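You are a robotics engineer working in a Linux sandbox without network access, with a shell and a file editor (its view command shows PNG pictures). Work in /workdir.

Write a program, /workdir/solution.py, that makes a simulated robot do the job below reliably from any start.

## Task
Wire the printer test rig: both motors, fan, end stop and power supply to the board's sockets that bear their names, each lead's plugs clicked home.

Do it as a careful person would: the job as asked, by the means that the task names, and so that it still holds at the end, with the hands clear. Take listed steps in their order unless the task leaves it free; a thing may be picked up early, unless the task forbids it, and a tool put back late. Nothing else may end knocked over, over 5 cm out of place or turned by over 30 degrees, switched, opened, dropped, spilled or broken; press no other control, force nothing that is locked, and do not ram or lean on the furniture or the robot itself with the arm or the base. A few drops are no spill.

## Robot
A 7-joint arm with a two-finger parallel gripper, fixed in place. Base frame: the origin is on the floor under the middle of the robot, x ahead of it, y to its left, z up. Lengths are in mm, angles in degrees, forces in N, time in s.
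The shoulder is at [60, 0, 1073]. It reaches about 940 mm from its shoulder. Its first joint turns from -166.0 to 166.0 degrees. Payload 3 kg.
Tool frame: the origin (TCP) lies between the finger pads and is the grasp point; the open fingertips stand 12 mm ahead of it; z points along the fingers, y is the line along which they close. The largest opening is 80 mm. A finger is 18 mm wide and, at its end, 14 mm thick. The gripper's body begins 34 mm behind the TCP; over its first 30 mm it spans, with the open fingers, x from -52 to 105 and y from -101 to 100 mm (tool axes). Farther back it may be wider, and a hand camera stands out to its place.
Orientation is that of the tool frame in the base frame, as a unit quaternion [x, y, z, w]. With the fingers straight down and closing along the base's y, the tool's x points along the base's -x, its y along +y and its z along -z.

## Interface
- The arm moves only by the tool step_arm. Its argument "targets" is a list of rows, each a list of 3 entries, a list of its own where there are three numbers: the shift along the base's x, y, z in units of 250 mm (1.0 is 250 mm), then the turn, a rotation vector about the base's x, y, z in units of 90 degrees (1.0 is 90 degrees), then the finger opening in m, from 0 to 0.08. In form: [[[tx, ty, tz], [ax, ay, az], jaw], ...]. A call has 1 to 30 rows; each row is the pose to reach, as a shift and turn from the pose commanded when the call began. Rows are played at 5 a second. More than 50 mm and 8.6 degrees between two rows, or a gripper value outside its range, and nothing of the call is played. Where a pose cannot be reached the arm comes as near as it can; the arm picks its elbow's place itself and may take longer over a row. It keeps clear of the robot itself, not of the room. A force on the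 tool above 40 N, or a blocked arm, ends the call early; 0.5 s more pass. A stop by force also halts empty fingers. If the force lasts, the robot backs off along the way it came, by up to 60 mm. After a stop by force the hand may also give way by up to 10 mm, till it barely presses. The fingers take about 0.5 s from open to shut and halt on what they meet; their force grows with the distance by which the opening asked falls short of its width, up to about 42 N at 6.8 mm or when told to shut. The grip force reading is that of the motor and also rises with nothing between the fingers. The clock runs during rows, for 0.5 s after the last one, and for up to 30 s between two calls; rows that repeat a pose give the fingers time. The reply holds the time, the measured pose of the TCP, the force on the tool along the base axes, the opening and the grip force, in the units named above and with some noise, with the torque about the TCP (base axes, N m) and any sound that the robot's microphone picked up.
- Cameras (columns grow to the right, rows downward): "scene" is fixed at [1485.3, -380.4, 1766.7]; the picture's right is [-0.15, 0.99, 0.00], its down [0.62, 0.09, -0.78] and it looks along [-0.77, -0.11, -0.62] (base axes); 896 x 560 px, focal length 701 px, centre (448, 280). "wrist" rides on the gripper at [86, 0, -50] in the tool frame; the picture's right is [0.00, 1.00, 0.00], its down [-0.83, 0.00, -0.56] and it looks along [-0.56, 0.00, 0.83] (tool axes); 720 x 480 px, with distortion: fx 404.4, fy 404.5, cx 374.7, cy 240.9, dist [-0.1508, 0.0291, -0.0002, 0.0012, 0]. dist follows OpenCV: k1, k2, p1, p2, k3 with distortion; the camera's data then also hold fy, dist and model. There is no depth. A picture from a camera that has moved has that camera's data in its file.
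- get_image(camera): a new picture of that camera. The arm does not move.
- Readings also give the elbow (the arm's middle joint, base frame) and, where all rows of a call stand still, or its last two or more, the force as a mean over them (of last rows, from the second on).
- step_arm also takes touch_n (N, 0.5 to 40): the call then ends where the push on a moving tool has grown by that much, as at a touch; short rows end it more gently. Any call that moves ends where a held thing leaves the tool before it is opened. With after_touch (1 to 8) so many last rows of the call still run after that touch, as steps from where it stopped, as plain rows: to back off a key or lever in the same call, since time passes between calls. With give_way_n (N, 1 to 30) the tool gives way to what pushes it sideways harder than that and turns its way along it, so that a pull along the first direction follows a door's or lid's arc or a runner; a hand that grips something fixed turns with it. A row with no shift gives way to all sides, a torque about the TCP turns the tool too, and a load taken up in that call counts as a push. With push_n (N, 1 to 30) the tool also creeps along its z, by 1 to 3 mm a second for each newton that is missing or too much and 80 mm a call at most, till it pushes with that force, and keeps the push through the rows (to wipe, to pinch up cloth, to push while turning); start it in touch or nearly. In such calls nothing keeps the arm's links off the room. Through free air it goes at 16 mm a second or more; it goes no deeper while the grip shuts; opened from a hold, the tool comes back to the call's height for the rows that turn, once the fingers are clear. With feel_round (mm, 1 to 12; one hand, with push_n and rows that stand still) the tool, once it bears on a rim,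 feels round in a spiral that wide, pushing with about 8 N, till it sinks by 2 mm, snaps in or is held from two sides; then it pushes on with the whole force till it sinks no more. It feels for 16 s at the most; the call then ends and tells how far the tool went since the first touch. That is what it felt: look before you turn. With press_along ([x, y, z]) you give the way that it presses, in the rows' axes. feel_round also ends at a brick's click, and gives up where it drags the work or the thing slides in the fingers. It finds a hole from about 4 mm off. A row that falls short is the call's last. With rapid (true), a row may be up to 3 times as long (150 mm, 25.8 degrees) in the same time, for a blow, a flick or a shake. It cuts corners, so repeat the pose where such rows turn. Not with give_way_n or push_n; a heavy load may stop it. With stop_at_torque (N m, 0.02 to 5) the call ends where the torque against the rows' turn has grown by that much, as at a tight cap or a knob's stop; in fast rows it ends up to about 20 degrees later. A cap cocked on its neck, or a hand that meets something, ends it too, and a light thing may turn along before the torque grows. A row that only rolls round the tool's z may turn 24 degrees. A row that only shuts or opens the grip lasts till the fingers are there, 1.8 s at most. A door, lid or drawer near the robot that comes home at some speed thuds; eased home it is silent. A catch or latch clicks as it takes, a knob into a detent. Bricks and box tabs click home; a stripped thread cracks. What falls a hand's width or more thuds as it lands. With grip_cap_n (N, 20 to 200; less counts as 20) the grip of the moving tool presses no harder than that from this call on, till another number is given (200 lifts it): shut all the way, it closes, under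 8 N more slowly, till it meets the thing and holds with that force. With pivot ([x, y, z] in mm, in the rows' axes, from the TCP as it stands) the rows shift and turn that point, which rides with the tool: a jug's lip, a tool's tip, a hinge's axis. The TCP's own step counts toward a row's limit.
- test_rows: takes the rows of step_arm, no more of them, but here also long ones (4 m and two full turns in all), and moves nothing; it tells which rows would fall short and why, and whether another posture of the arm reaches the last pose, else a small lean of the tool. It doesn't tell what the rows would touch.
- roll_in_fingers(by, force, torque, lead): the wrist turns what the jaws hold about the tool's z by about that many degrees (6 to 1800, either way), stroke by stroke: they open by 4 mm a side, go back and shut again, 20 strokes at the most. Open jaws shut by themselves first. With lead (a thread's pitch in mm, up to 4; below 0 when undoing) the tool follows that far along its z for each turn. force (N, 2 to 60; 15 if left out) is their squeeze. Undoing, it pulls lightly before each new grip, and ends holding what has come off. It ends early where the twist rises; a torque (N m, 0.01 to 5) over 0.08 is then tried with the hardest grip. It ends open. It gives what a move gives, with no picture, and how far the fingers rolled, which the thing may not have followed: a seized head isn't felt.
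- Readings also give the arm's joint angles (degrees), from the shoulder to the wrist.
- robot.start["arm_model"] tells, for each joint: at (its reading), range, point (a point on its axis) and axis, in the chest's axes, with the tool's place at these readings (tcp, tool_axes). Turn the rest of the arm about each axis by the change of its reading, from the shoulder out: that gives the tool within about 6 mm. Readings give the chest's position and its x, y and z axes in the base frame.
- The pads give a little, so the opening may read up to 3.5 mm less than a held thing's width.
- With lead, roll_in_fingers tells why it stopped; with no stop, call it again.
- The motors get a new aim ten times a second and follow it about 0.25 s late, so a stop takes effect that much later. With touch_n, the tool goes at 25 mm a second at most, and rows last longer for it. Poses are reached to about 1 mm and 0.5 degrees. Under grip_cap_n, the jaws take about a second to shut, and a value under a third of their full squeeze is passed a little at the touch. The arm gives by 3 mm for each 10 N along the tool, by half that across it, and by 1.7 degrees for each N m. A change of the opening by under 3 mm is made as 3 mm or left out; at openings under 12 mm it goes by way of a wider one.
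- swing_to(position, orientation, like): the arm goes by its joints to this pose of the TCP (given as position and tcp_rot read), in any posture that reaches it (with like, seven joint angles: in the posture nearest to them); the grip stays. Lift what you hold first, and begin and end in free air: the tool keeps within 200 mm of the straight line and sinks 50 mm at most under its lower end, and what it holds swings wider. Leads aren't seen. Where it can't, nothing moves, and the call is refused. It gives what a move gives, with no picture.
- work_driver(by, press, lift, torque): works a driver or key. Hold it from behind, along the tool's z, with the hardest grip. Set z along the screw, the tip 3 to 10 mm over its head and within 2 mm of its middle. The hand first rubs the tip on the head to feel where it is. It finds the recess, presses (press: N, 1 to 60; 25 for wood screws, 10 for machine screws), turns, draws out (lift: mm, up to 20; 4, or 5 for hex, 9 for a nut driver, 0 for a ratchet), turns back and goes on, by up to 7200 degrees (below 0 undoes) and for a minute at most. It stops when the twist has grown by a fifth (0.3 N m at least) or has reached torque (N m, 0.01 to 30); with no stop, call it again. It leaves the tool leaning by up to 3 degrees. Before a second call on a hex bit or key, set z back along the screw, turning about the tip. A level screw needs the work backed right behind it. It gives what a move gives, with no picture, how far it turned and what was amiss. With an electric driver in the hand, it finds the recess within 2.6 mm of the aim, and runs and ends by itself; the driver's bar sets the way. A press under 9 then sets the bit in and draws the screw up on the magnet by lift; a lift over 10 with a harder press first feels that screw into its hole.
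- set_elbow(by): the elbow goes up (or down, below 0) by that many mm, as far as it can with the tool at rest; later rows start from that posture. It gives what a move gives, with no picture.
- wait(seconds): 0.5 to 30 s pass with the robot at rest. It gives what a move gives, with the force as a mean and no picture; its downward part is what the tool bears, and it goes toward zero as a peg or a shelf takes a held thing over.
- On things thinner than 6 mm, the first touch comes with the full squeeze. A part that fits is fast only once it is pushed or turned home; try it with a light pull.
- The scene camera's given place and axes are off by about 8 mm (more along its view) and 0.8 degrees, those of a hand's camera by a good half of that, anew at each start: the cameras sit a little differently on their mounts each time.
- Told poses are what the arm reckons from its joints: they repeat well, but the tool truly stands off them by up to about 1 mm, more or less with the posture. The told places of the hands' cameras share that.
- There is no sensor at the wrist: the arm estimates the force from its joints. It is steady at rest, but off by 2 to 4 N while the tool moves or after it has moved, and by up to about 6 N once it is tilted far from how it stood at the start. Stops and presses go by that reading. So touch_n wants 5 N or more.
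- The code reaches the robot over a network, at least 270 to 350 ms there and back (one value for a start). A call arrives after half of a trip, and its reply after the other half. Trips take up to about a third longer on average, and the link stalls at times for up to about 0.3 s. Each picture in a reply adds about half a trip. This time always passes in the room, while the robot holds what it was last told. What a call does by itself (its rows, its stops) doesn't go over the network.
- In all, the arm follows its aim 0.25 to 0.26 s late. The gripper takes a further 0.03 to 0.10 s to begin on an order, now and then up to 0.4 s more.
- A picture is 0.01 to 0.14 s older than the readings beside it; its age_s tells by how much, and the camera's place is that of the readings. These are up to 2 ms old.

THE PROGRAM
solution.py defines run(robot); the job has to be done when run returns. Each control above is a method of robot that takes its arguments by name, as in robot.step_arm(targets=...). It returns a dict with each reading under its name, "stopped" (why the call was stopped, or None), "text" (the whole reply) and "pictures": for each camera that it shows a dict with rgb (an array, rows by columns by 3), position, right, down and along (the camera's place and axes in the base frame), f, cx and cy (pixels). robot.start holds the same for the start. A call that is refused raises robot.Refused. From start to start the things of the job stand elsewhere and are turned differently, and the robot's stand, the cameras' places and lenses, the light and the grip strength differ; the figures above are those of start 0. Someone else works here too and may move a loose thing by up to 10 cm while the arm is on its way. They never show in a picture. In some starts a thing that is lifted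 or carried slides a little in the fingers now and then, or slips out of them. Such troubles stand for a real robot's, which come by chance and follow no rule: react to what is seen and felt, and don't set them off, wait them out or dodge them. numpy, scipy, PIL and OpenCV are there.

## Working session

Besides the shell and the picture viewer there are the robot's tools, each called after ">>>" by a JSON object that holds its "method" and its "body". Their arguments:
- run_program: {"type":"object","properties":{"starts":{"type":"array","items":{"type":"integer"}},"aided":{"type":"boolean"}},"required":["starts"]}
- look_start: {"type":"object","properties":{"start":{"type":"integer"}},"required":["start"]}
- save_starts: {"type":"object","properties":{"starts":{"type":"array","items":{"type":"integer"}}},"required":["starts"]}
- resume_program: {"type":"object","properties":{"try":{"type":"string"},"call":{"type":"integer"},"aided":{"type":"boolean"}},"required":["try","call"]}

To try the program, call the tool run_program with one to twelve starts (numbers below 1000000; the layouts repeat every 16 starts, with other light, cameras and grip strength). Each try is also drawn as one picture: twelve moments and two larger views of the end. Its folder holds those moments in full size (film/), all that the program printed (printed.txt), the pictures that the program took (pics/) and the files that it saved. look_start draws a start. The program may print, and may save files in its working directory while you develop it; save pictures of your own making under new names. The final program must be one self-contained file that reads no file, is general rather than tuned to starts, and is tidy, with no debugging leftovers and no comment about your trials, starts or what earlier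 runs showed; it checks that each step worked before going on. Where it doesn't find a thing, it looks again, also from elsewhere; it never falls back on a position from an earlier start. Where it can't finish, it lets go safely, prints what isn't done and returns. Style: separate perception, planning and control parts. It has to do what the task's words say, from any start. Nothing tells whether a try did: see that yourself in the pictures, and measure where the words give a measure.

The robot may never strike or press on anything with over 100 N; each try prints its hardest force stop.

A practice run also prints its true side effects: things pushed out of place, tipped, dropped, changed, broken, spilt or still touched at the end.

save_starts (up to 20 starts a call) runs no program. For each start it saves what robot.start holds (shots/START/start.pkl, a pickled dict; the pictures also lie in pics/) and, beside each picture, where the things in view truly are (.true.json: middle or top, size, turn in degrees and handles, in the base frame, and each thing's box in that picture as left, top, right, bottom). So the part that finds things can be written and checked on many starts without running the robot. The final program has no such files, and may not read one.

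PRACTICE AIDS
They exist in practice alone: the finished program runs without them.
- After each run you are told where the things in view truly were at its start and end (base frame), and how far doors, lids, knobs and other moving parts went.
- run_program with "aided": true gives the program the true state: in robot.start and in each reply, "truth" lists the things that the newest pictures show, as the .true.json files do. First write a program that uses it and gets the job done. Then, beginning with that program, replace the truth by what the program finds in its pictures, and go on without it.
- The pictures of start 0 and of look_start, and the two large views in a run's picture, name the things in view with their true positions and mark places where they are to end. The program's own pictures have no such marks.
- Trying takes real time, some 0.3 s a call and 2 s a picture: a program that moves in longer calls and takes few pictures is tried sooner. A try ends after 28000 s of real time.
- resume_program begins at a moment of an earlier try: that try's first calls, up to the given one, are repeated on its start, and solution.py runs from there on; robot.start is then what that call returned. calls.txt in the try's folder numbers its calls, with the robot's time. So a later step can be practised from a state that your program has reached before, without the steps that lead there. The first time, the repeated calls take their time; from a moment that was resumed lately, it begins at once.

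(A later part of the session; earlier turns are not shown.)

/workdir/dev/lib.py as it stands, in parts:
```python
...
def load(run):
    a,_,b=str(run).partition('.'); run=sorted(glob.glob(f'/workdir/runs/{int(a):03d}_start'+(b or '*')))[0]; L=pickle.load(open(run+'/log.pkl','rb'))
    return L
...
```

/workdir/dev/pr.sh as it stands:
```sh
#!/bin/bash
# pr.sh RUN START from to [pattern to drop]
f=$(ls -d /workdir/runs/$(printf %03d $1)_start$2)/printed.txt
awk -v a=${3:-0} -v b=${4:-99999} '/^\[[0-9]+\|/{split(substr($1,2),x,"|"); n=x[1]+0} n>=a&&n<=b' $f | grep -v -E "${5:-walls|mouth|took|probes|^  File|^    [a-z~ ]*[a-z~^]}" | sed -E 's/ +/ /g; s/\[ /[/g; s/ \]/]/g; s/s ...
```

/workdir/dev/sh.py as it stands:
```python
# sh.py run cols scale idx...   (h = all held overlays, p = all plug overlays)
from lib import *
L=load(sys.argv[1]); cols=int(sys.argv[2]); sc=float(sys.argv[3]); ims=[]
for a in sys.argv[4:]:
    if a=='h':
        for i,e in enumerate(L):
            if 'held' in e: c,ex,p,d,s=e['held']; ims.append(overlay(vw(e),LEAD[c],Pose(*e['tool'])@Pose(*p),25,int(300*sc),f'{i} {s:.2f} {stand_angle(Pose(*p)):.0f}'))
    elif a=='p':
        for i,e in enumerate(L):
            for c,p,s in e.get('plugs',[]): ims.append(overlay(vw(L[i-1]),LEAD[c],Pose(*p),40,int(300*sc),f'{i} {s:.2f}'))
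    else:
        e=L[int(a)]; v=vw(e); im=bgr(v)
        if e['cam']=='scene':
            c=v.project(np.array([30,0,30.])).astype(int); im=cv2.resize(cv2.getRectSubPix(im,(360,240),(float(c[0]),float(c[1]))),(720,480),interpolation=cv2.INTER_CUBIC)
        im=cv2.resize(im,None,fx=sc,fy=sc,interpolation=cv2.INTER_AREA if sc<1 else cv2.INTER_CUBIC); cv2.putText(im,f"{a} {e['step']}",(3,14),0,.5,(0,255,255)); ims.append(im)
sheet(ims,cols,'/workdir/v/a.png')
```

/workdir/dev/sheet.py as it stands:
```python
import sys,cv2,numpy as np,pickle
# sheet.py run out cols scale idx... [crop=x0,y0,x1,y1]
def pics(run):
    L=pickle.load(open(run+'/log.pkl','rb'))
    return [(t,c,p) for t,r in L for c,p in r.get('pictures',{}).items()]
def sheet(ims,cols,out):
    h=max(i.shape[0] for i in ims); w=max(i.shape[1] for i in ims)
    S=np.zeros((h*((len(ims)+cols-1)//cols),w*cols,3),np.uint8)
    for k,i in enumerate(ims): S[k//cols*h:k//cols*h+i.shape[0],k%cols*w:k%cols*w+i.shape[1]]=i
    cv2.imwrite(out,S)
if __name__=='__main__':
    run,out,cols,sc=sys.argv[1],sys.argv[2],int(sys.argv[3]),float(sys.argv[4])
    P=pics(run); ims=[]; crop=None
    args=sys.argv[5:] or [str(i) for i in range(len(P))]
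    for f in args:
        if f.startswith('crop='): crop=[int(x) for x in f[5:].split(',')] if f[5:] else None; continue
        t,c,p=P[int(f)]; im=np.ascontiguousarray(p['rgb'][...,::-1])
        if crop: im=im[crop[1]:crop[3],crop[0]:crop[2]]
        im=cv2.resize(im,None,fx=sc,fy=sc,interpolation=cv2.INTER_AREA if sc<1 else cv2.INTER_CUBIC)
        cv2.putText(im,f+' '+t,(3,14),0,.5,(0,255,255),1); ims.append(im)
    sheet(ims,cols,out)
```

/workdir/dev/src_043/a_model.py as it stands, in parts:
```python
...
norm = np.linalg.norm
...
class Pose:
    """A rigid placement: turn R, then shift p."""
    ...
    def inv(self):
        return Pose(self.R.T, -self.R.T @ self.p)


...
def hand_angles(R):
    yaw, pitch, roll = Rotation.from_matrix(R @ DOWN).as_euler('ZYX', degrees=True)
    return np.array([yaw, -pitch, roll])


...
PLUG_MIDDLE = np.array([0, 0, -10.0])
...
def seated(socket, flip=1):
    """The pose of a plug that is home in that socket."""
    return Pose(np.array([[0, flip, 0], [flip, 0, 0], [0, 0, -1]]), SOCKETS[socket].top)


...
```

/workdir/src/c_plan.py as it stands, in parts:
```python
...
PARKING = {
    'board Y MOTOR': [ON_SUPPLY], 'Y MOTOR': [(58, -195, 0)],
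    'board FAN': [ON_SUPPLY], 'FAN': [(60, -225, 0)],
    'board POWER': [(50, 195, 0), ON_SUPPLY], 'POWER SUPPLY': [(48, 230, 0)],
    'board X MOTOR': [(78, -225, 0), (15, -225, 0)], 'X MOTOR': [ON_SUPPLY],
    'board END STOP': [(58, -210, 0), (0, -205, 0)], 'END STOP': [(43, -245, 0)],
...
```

```bash
cd /workdir/dev; python3 sh.py 48.64 3 0.6 21 22 34 36 37 38 39 40 41 42 46 47
```

```text
(no output)
```

View /workdir/v/a.png

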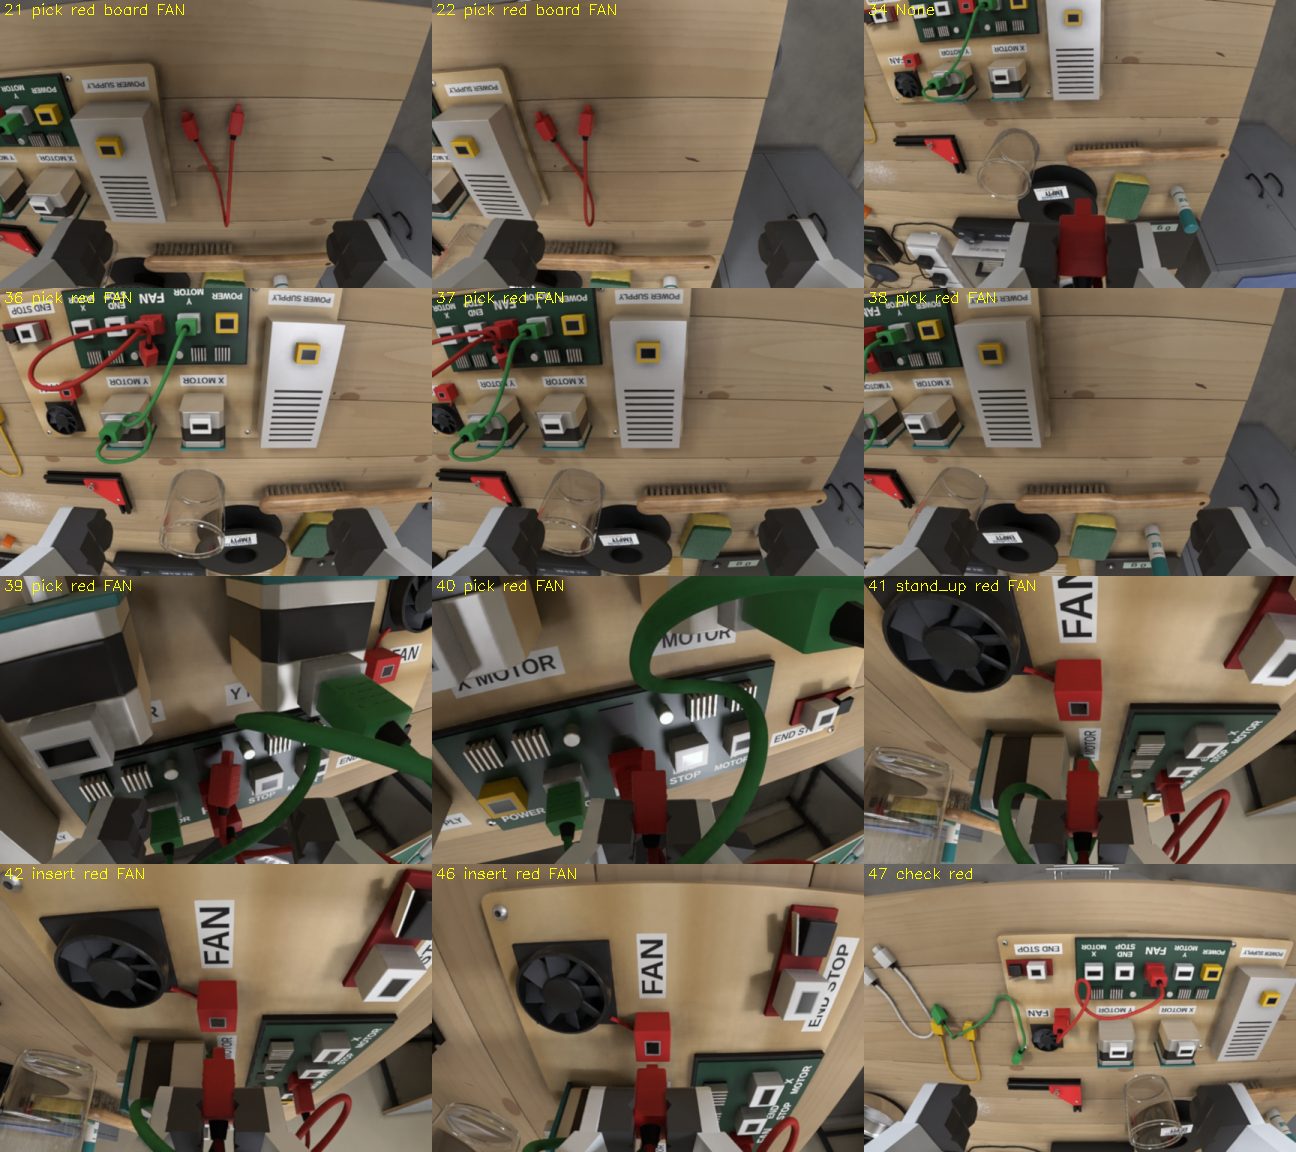

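```bash
cd /workdir/dev; cat t38.py | head -20; python3 - <<'E'
from lib import *
for r,idx in (('48.64',(27,34)),('47.48',(27,29,36,45,68)),('43.32',range(20,60))):
  L=load(r)
  for i in idx:
    e=L[i]; F=Pose(*e['frame']); T=Pose(*e['tool'])
    if T.p[2]>280 and 'pick' not in str(e['step']): print(r,i,e['n'],e['step'],T.p.round(),hand_angles(T.R).round(),[(t['name'][:8],(F.inv(np.array(t['centre']))-T.p).round().tolist()) for t in e['truth'] if t['name'].startswith(('red'))])
E
cd ..; dev/pr.sh 48 64 590 1130 "mouth|probes|took|push|swing|wall|none|held \[" | cut -c1-110 | head -120
```

```text
from lib import *
# track the seated height of one colour's plugs over a run
L=load(sys.argv[1]); col=sys.argv[2]; last=None
for i,e in enumerate(L):
    F=Pose(*e['frame']); T=[(F.inv(np.array(t['centre'])).round().tolist(),t['tilt']) for t in e['truth'] or [] if t['name'].startswith(col) and t['name'].endswith('plug')]
    if len(T)==2 and (last is None or abs(np.array(sorted(t[0] for t in T))-last).max()>1.1): print(i,e['n'],e['step'],T); last=np.array(sorted(t[0] for t in T))
48.64 27 130 put_down red  [108. 300. 305.] [18. 16.  3.] [('red fan ', [23.0, 43.0, -65.0]), ('red plug', [16.0, 57.0, -193.0]), ('red plug', [9.0, 3.0, -12.0])]
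48.64 34 167 None [ 62. 147. 305.] [-0. -0.  0.] [('red fan ', [37.0, -24.0, 25.0]), ('red plug', [3.0, -1.0, -11.0]), ('red plug', [27.0, 2.0, -23.0])]
47.48 27 129 None [ 95. 114. 305.] [90.  0.  0.] [('red fan ', [-26.0, 43.0, -73.0]), ('red plug', [-49.0, 41.0, -200.0]), ('red plug', [-0.0, 5.0, -13.0])]
47.48 29 135 put_down red  [109. 300. 304.] [18. 16.  2.] [('red fan ', [29.0, 32.0, -68.0]), ('red plug', [18.0, 41.0, -196.0]), ('red plug', [7.0, 3.0, -11.0])]
47.48 36 169 None [  27. -235.  385.] [ 0. -0. -0.] [('red fan ', [36.0, -24.0, 25.0]), ('red plug', [2.0, 0.0, -10.0]), ('red plug', [25.0, 4.0, -20.0])]
47.48 45 210 None [ 62. 147. 385.] [1. 4. 1.] [('red fan ', [36.0, -24.0, 28.0]), ('red plug', [4.0, -0.0, -9.0]), ('red plug', [29.0, 2.0, -18.0])]
47.48 68 311 None [  60. -269.  385.] [90. -1. -3.] [('red fan ', [22.0, 5.0, -70.0]), ('red plug', [10.0, 16.0, -197.0]), ('red plug', [1.0, 7.0, -15.0])]
43.32 29 136 put_down red  [109. 299. 305.] [18. 16.  3.] [('red fan ', [21.0, 42.0, -66.0]), ('red plug', [11.0, 54.0, -194.0]), ('red plug', [9.0, 3.0, -12.0])]
43.32 36 172 None [ 62. 147. 305.] [-0. -0.  0.] [('red fan ', [38.0, -24.0, 26.0]), ('red plug', [4.0, -0.0, -10.0]), ('red plug', [28.0, 2.0, -22.0])]
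43.32 54 256 None [  26. -234.  304.] [-0.  0.  0.] [('red fan ', [36.0, -15.0, -4.0]), ('red plug', [-0.0, -1.0, -10.0]), ('red plug', [22.0, 12.0, -16.0])]
[601|1125] check white 
[607|1130] pick green board Y MOTOR
 #114 plug [57.7 -43.7 18.9] dir -125 dip -10 roll 60 sc 0.91 err [0.2 0.6 1.3] 14
 grasp None
Y motor lead: no plug can be gripped where it lies
[615|1146] pinch_cord green 
 #120 plug [-46.1 -44.3 9.9] dir -174 dip 28 roll 7 sc 0.95 err [0.8 0.8 0.1] 3
 pinch 6 7120 None
Y motor lead: the cord can not be pinched where it lies
[631|1170] pick green board Y MOTOR
 #123 plug [-46.2 -44.1 10.] dir -174 dip 28 roll 6 sc 0.95 err [0.8 0.9 0.2] 3
 grasp [16.1 24. -8.] [-48.7 -43.6 22.4] open 25 w 16.0 cost 10.6 others 224
[644|1193] stand_up green board Y MOTOR
 [645] [83.1 -15.5 94.6] F [1. -2.4 0.6] w 15.2 34.5 pop, pop
 #127 hanging [12.2 -36.5 0.]
[660|1228] insert green board Y MOTOR
[679|1263] insert green board Y MOTOR
[696|1298] check green 
[696|1298] shed green 
 state END STOP empty
end stop lead: it has come out of END STOP
 state board END STOP empty
 [715] [-7.4 -33.2 57.] F [-0.4 -0.6 2.4] w 19.8 0.0 STOP6 the force on the tool cha
 [717] [-7.3 -32. 57.1] F [0.1 -1.5 2.8] w 19.8 0.0 STOP5 the force on the tool cha
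end stop lead: it has come out of board END STOP
[725|1352] pick green Y MOTOR
 #136 plug [62.4 73.1 19.1] dir 168 dip 20 roll 2 sc 0.84 err [0.2 0.4 1.3] 134
 #136 plug [0.3 45.1 53.4] dir -120 dip 60 roll 57 sc 0.73 err [-1. 12.9 18.4] 28
 grasp [138.3 -0. 0.] [65.1 72.6 31.2] open 32 w 16.0 cost 34.1 others 57
 grasp [89.7 -0. 0.] [1. 46.4 62.3] open 22 w 11.0 cost 6.8 others 287
Y motor lead: the plug has moved
[737|1388] pick green Y MOTOR
 #140 plug [54.8 75. 21.1] dir 1 dip -27 roll 74 sc 0.70 err [-7.3 2.2 3.3] 54
 grasp [-178.7 -0. 0.] [52.1 74.9 31.] open 22 w 11.0 cost 31.6 others 99
Y motor lead: no plug can be gripped where it lies
[747|1411] unplug green board Y MOTOR
 [752] [-4.1 33.1 67.4] F [1.3 -0.8 -0.2] w 15.4 33.9 pop
 #142 hanging [19.5 -36.6 0.]
[756|1434] insert green board Y MOTOR
[772|1460] pick green Y MOTOR
Y motor lead: no loose plug was found
[800|1500] unplug green board Y MOTOR
 [805] [-4. 32.9 66.7] F [0.7 -1.1 0.2] w 15.4 33.9 pop
 #157 hanging [0. 0. 0.]
[809|1525] insert green Y MOTOR
[825|1551] pick green board Y MOTOR
 #161 plug [104.9 -161.4 18.8] dir -102 dip 14 roll 53 sc 0.89 err [0.8 2.4 0.1] 154
 grasp [87.7 -0. 8.] [106.4 -158.6 25.7] open 32 w 11.0 cost 27.8 others 166
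Y motor lead: no plug can be gripped where it lies
[835|1567] unplug green Y MOTOR
 [840] [79. -37.7 102.] F [1.7 -1.8 -1.2] w 15.2 33.7 pop
 #163 hanging [8.6 -6.7 0.]
[844|1591] insert green board Y MOTOR
[859|1616] pick green Y MOTOR
 #167 plug [79.9 118.7 59.1] dir -134 dip 87 roll 13 sc 0.67 err [0.5 0.7 1.] 7
 grasp [36.4 8. -0.] [79.3 118.3 68.3] open 29 w 16.0 cost 0.3 others 19
Y motor lead: the plug has moved
[871|1636] pick green Y MOTOR
Y motor lead: no loose plug was found
[899|1679] unplug green board Y MOTOR
 [904] [-4.1 32.7 66.4] F [1.1 -0.5 0.] w 15.4 34.1 pop
 #182 hanging [28. 1.5 0.]
[908|1704] insert green Y MOTOR
[924|1731] pick green board Y MOTOR
 #186 plug [64.9 -156.2 14.9] dir -85 dip -3 roll 0 sc 0.93 err [0.1 2.1 0.4] 172
 grasp [75.2 -10. 0.] [65. -151.8 23.3] open 35 w 16.0 cost 4.8 others 71
 [936] [63.8 -151.7 52.] F [0.1 -1.3 -0.9] w 0.0 26.3 STOP2 the held thing left the t
Y motor lead: STOP2 the held thing left the t
[940|1757] pick green board Y MOTOR
 #190 plug [64.2 -173.1 15.9] dir -92 dip -11 roll 3 sc 0.93 err [-0.6 2.2 0.4] 159
 grasp [87.7 -10. 0.] [64.4 -168.8 23.4] open 29 w 16.0 cost 2.2 others 81
[953|1777] stand_up green board Y MOTOR
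[967|1800] insert green board Y MOTOR
[984|1836] pick white board END STOP
 #215 plug [335. 323. 45.6] dir 117 dip -7 roll 86 sc 0.66 err [320.4 255. 12.6] 71
 grasp None
end stop lead: no plug can be gripped where it lies
[1030|1922] pinch_cord white 
 #221 plug [331.4 326.8 5.6] dir -143 dip -16 roll 7 sc 0.75 err [316.9 258.7 -27.4] 119
 pinch 47 383436 (array([278.5, 200.3, 105.6]), array([-50. , 18.4, 36.2]))
 [1043] [337. 153. 134.6] F [1.2 -0.2 -0.7] w 14.3 0.2 SHORT 
end stop lead: a pose is out of reach
[1047|1981] pick white board END STOP
 [1048] [320. 137.6 236.8] F [1.2 -1.1 -0.9] w 45.3 0.0 SHORT 
end stop lead: a pose is out of reach
[1050|1987] pick white board END STOP
 [1051] [318.2 137.3 236.4] F [1.7 -1.4 -1.9] w 80.1 0.0 SHORT 
end stop lead: a pose is out of reach
[1053|1991] pick white board END STOP
 [1054] [315.1 136.1 234.7] F [1.1 -2. -0.1] w 80.1 0.0 SHORT 
end stop lead: a pose is out of reach
[1056|1995] pinch_cord white 
 [1057] [309.6 139.2 233.8] F [0.2 -0.2 -0.3] w 80.1 0.1 SHORT 
end stop lead: a pose is out of reach
[1059|1999] pick white board END STOP
 [1060] [293. 152.5 229.] F [0.2 -1.1 -0.4] w 80.1 0.0 SHORT 
end stop lead: a pose is out of reach
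[1062|2003] pick white board END STOP
 [1063] [259.2 181.4 219.3] F [0.8 -1.5 -0.9] w 80.1 0.0 SHORT 
end stop lead: a pose is out of reach
[1065|2009] pick white board END STOP
 #224 plug [331.2 325.9 5.3] dir 148 dip -15 roll 8 sc 0.72 err [316.7 257.9 -27.7] 88
 grasp None
end stop lead: no plug can be gripped where it lies
[1075|2031] pinch_cord white 
 #230 plug [332.3 326.9 5.9] dir -144 dip -10 roll 0 sc 0.76 err [317.8 258.9 -27.1] 114
 pinch 40 355570 (array([204.6, 329.4, 72.]), array([14.8, 31.5, 6.1]))
 [1088] [332.4 156. 93.7] F [0. -1.1 -1.6] w 14.3 0.0 SHORT 
end stop lead: a pose is out of reach
[1092|2090] pick white board END STOP
 [1093] [303.2 153.5 200.5] F [1. -1.8 -0.6] w 80.1 0.0 SHORT 
end stop lead: a pose is out of reach
[1095|2095] pick white board END STOP
 [1096] [274.7 178. 199.3] F [2. -1.8 -1.4] w 80.1 0.0 SHORT 
end stop lead: a pose is out of reach
[1100|2103] pick white board END STOP
 #233 plug [331.8 327. 5.9] dir -145 dip -10 roll 1 sc 0.77 err [317.2 258.9 -27.1] 114
 grasp None
end stop lead: no plug can be gripped where it lies
[1110|2127] pinch_cord white 
```

```bash
cd /workdir/dev; cat > t41.py <<'E'
from lib import *
import glob,collections
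rows=collections.defaultdict(list)
for d in sorted(glob.glob('/workdir/runs/04[0378]_start*')):
    r=d.split('/')[-1]; L=pickle.load(open(d+'/log.pkl','rb')); pend=None
    for i,e in enumerate(L):
        F=Pose(*e['frame']); T=Pose(*e['tool']); st=str(e['step'])
        if st=='None' and T.p[2]>280 and i+1<len(L) and str(L[i+1]['step']).startswith('insert'):
            w=L[i+1]['step'].split(' ',2); pend=[w[1],w[2],i,None,None]
            o=[F.inv(np.array(t['centre']))-T.p for t in e['truth'] or [] if t['name']==w[1]+' plug']; o=[x for x in o if norm(x)>35]
            pend[3]=o[0].round().astype(int).tolist() if o else None
        elif pend and st.startswith('insert') and pend[4] is None:
            o=[F.inv(np.array(t['centre'])) for t in e['truth'] or [] if t['name']==pend[0]+' plug']; o=[x for x in o if norm(x-T.p)>35]
            pend[4]=o[0].round().astype(int).tolist() if o else 0
        elif pend and st.startswith('pick'):
            o=[F.inv(np.array(t['centre'])) for t in e['truth'] or [] if t['name']==pend[0]+' plug']; o=[x for x in o if norm(x-seated(pend[1])(PLUG_MIDDLE))>8]
            if o: rows[pend[1]].append((r[:3]+'.'+r[9:],pend[3],pend[4],o[0].round().astype(int).tolist())); pend=None
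pickle.dump(rows,open('/tmp/rows.pkl','wb'))
for k,v in rows.items():
    P=np.array([x[3] for x in v]); print(k,PARKING[k],len(v),'median',np.median(P,0),'std',P.std(0).round())
for k in sys.argv[1:]:
    print(k)
    for x in rows[k]: print('  ',*x)
E
python3 t41.py 'board FAN' 'board Y MOTOR'
```

```text
board Y MOTOR [(95, 137, 41)] 43 median [ 92. 138.  47.] std [20. 27. 11.]
board FAN [(95, 137, 41)] 45 median [ 86. 108.  47.] std [25. 45. 24.]
board POWER [(50, 195, 0), (95, 137, 41)] 42 median [ 30.  190.5  20. ] std [13. 16.  7.]
board X MOTOR [(78, -225, 0), (15, -225, 0)] 43 median [  56. -199.    8.] std [13. 13.  2.]
board END STOP [(58, -210, 0), (0, -205, 0)] 39 median [  49. -194.    8.] std [14. 18.  4.]
FAN [(60, -225, 0)] 13 median [  67. -222.    9.] std [12. 44.  8.]
X MOTOR [(95, 137, 41)] 2 median [ 98.  123.5  49.5] std [4. 6. 0.]
Y MOTOR [(58, -195, 0)] 4 median [  82.5 -172.5   12. ] std [14. 11.  3.]
board FAN
   040.15 [23, 31, -187] [88, 105, 48] [87, 106, 48]
   040.16 [29, 33, -192] [91, 106, 48] [91, 109, 48]
   040.21 [35, 31, -194] [90, 115, 47] [90, 116, 47]
   040.22 [51, -2, -201] [76, 116, 47] [76, 116, 47]
   040.23 [38, 26, -197] [88, 108, 47] [88, 109, 47]
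   040.24 [41, 30, -196] [86, 113, 48] [86, 113, 48]
   040.26 [63, 4, -197] [40, 126, 48] [40, 126, 48]
   040.3 [35, 30, -194] [86, 113, 48] [86, 115, 48]
   043.17 [29, 28, -189] [79, 91, 22] [79, 91, 22]
   043.18 [48, 5, -202] [79, 121, 46] [79, 121, 47]
   043.19 [28, 33, -192] [90, 108, 47] [90, 108, 47]
   043.20 [35, 28, -194] [88, 106, 47] [88, 106, 47]
   043.25 [37, 30, -194] [86, 106, 48] [86, 107, 48]
   043.27 [25, 31, -190] [91, 102, 48] [91, 102, 48]
   043.28 [36, 29, -193] [86, 107, 48] [86, 108, 49]
   043.29 [36, -20, -190] [46, 60, 21] [46, 60, 21]
   043.30 [27, 31, -190] [86, 92, 47] [86, 92, 47]
   043.32 [28, 2, -22] 0 [23, -4, 31]
   043.32 None 0 [-17, -19, 23]
   047.33 [43, 24, -197] [75, 91, 47] [75, 91, 47]
   047.36 [30, 32, -191] [89, 118, 47] [89, 120, 47]
   047.37 [22, 33, -187] [89, 106, 47] [89, 106, 48]
   047.38 [52, 1, -199] [68, 113, 49] [68, 113, 48]
   047.41 [37, 30, -193] [87, 95, 49] [87, 96, 49]
   047.43 [21, 32, -187] [90, 104, 48] [90, 104, 48]
   047.45 [40, -16, -195] [66, 113, 48] [66, 113, 48]
   047.46 [24, 29, -188] [92, 111, 48] [92, 112, 49]
   047.47 [34, 30, -192] [88, 126, 47] [88, 127, 47]
   047.48 [-49, 41, -200] [21, 77, 25] [85, 262, 6]
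   047.48 None 0 [20, 18, 184]
   048.49 [37, -17, -186] [48, 28, 20] [48, 28, 21]
   048.49 [21, -22, -196] [44, 87, 20] [43, 87, 19]
   048.50 [49, 4, -199] [84, 120, 49] [84, 120, 49]
   048.51 [35, 30, -193] [89, 106, 48] [87, 113, 48]
   048.54 [50, 1, -198] [73, 114, 46] [73, 114, 45]
   048.55 [40, 27, -198] [88, 117, 47] [88, 117, 47]
   048.56 [28, 30, -188] [83, 100, 48] [79, 112, 47]
   048.57 [31, 30, -193] [90, 107, 48] [90, 107, 48]
   048.58 [56, 11, -198] [61, 90, 22] [61, 90, 22]
   048.60 [21, 32, -190] [85, 108, 50] [113, 110, 47]
   048.61 [39, 28, -203] [90, 131, 46] [90, 131, 46]
   048.61 [45, -15, -154] [58, 3, 19] [58, 2, 19]
   048.61 [30, -8, -164] [68, 85, 18] [68, 85, 17]
   048.62 [27, 30, -187] [82, 102, 48] [81, 103, 48]
   048.64 [27, 2, -23] 0 [23, -5, 32]
board Y MOTOR
   040.15 [65, -14, -204] [66, 181, 29] [65, 182, 30]
   040.16 [49, -1, -209] [98, 136, 48] [98, 136, 48]
   040.21 [50, -2, -207] [91, 140, 47] [92, 140, 47]
   040.22 [47, -9, -207] [93, 137, 46] [93, 137, 46]
   040.23 [47, -10, -213] [97, 136, 46] [97, 136, 46]
   040.24 [48, -9, -208] [91, 141, 48] [91, 141, 48]
   040.26 [66, -6, -205] [62, 182, 28] [60, 184, 30]
   040.3 [51, -16, -205] [99, 121, 47] [99, 121, 47]
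   043.17 [20, 17, -198] [100, 125, 47] [100, 125, 47]
   043.18 [48, -11, -206] [88, 142, 46] [89, 142, 46]
   043.19 [44, -20, -206] [104, 129, 46] [104, 128, 47]
   043.20 [61, -12, -205] [74, 181, 30] [74, 181, 29]
   043.25 [58, -16, -206] [78, 182, 30] [77, 182, 31]
   043.27 [50, -11, -209] [92, 136, 47] [92, 136, 47]
   043.28 [51, -17, -208] [80, 181, 29] [80, 182, 30]
   043.29 [50, -13, -211] [93, 139, 47] [93, 140, 47]
   043.30 [31, 11, -199] [88, 130, 48] [88, 130, 47]
   043.32 [53, 11, -211] [108, 122, 46] [109, 122, 46]
   047.33 [56, 17, -198] [41, 118, 47] [41, 119, 47]
   047.36 [69, -6, -208] [79, 181, 29] [80, 182, 30]
   047.37 [45, -11, -205] [85, 146, 47] [85, 146, 47]
   047.38 [68, -10, -201] [47, 182, 30] [47, 182, 30]
   047.41 [49, -2, -205] [95, 139, 48] [95, 140, 48]
   047.43 [46, -9, -208] [92, 145, 47] [92, 145, 47]
   047.45 [63, -1, -201] [82, 120, 48] [82, 120, 48]
   047.46 [27, 5, -205] [142, 123, 11] [142, 123, 11]
   047.47 [51, -2, -205] [94, 139, 47] [94, 140, 47]
   047.48 [52, -21, -214] [111, 125, 46] [111, 125, 46]
   048.49 [48, -4, -206] [93, 137, 47] [93, 138, 47]
   048.50 [54, -17, -204] [99, 121, 47] [99, 121, 47]
   048.51 [51, -14, -200] [96, 123, 47] [96, 123, 47]
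   048.54 [64, -14, -207] [65, 182, 26] [65, 182, 26]
   048.55 [61, -13, -202] [57, 181, 30] [55, 180, 31]
   048.56 [25, 33, -201] [135, 104, 17] [138, 104, 15]
   048.57 [43, -1, -207] [91, 144, 47] [91, 144, 47]
   048.58 [49, -10, -207] [90, 143, 48] [91, 143, 48]
   048.60 [51, -11, -204] [81, 139, 48] [81, 140, 48]
   048.61 [49, -14, -209] [92, 141, 46] [92, 141, 46]
   048.62 [51, -7, -210] [98, 135, 47] [99, 136, 47]
   048.64 [54, -16, -210] [106, 119, 45] [106, 119, 45]
   048.64 [12, -28, -148] [66, 72, 17] [63, 73, 17]
   048.64 [34, -24, -148] [58, 56, 18] [57, 59, 18]
   048.64 [32, -7, -183] [79, 118, 57] [79, 118, 57]
```

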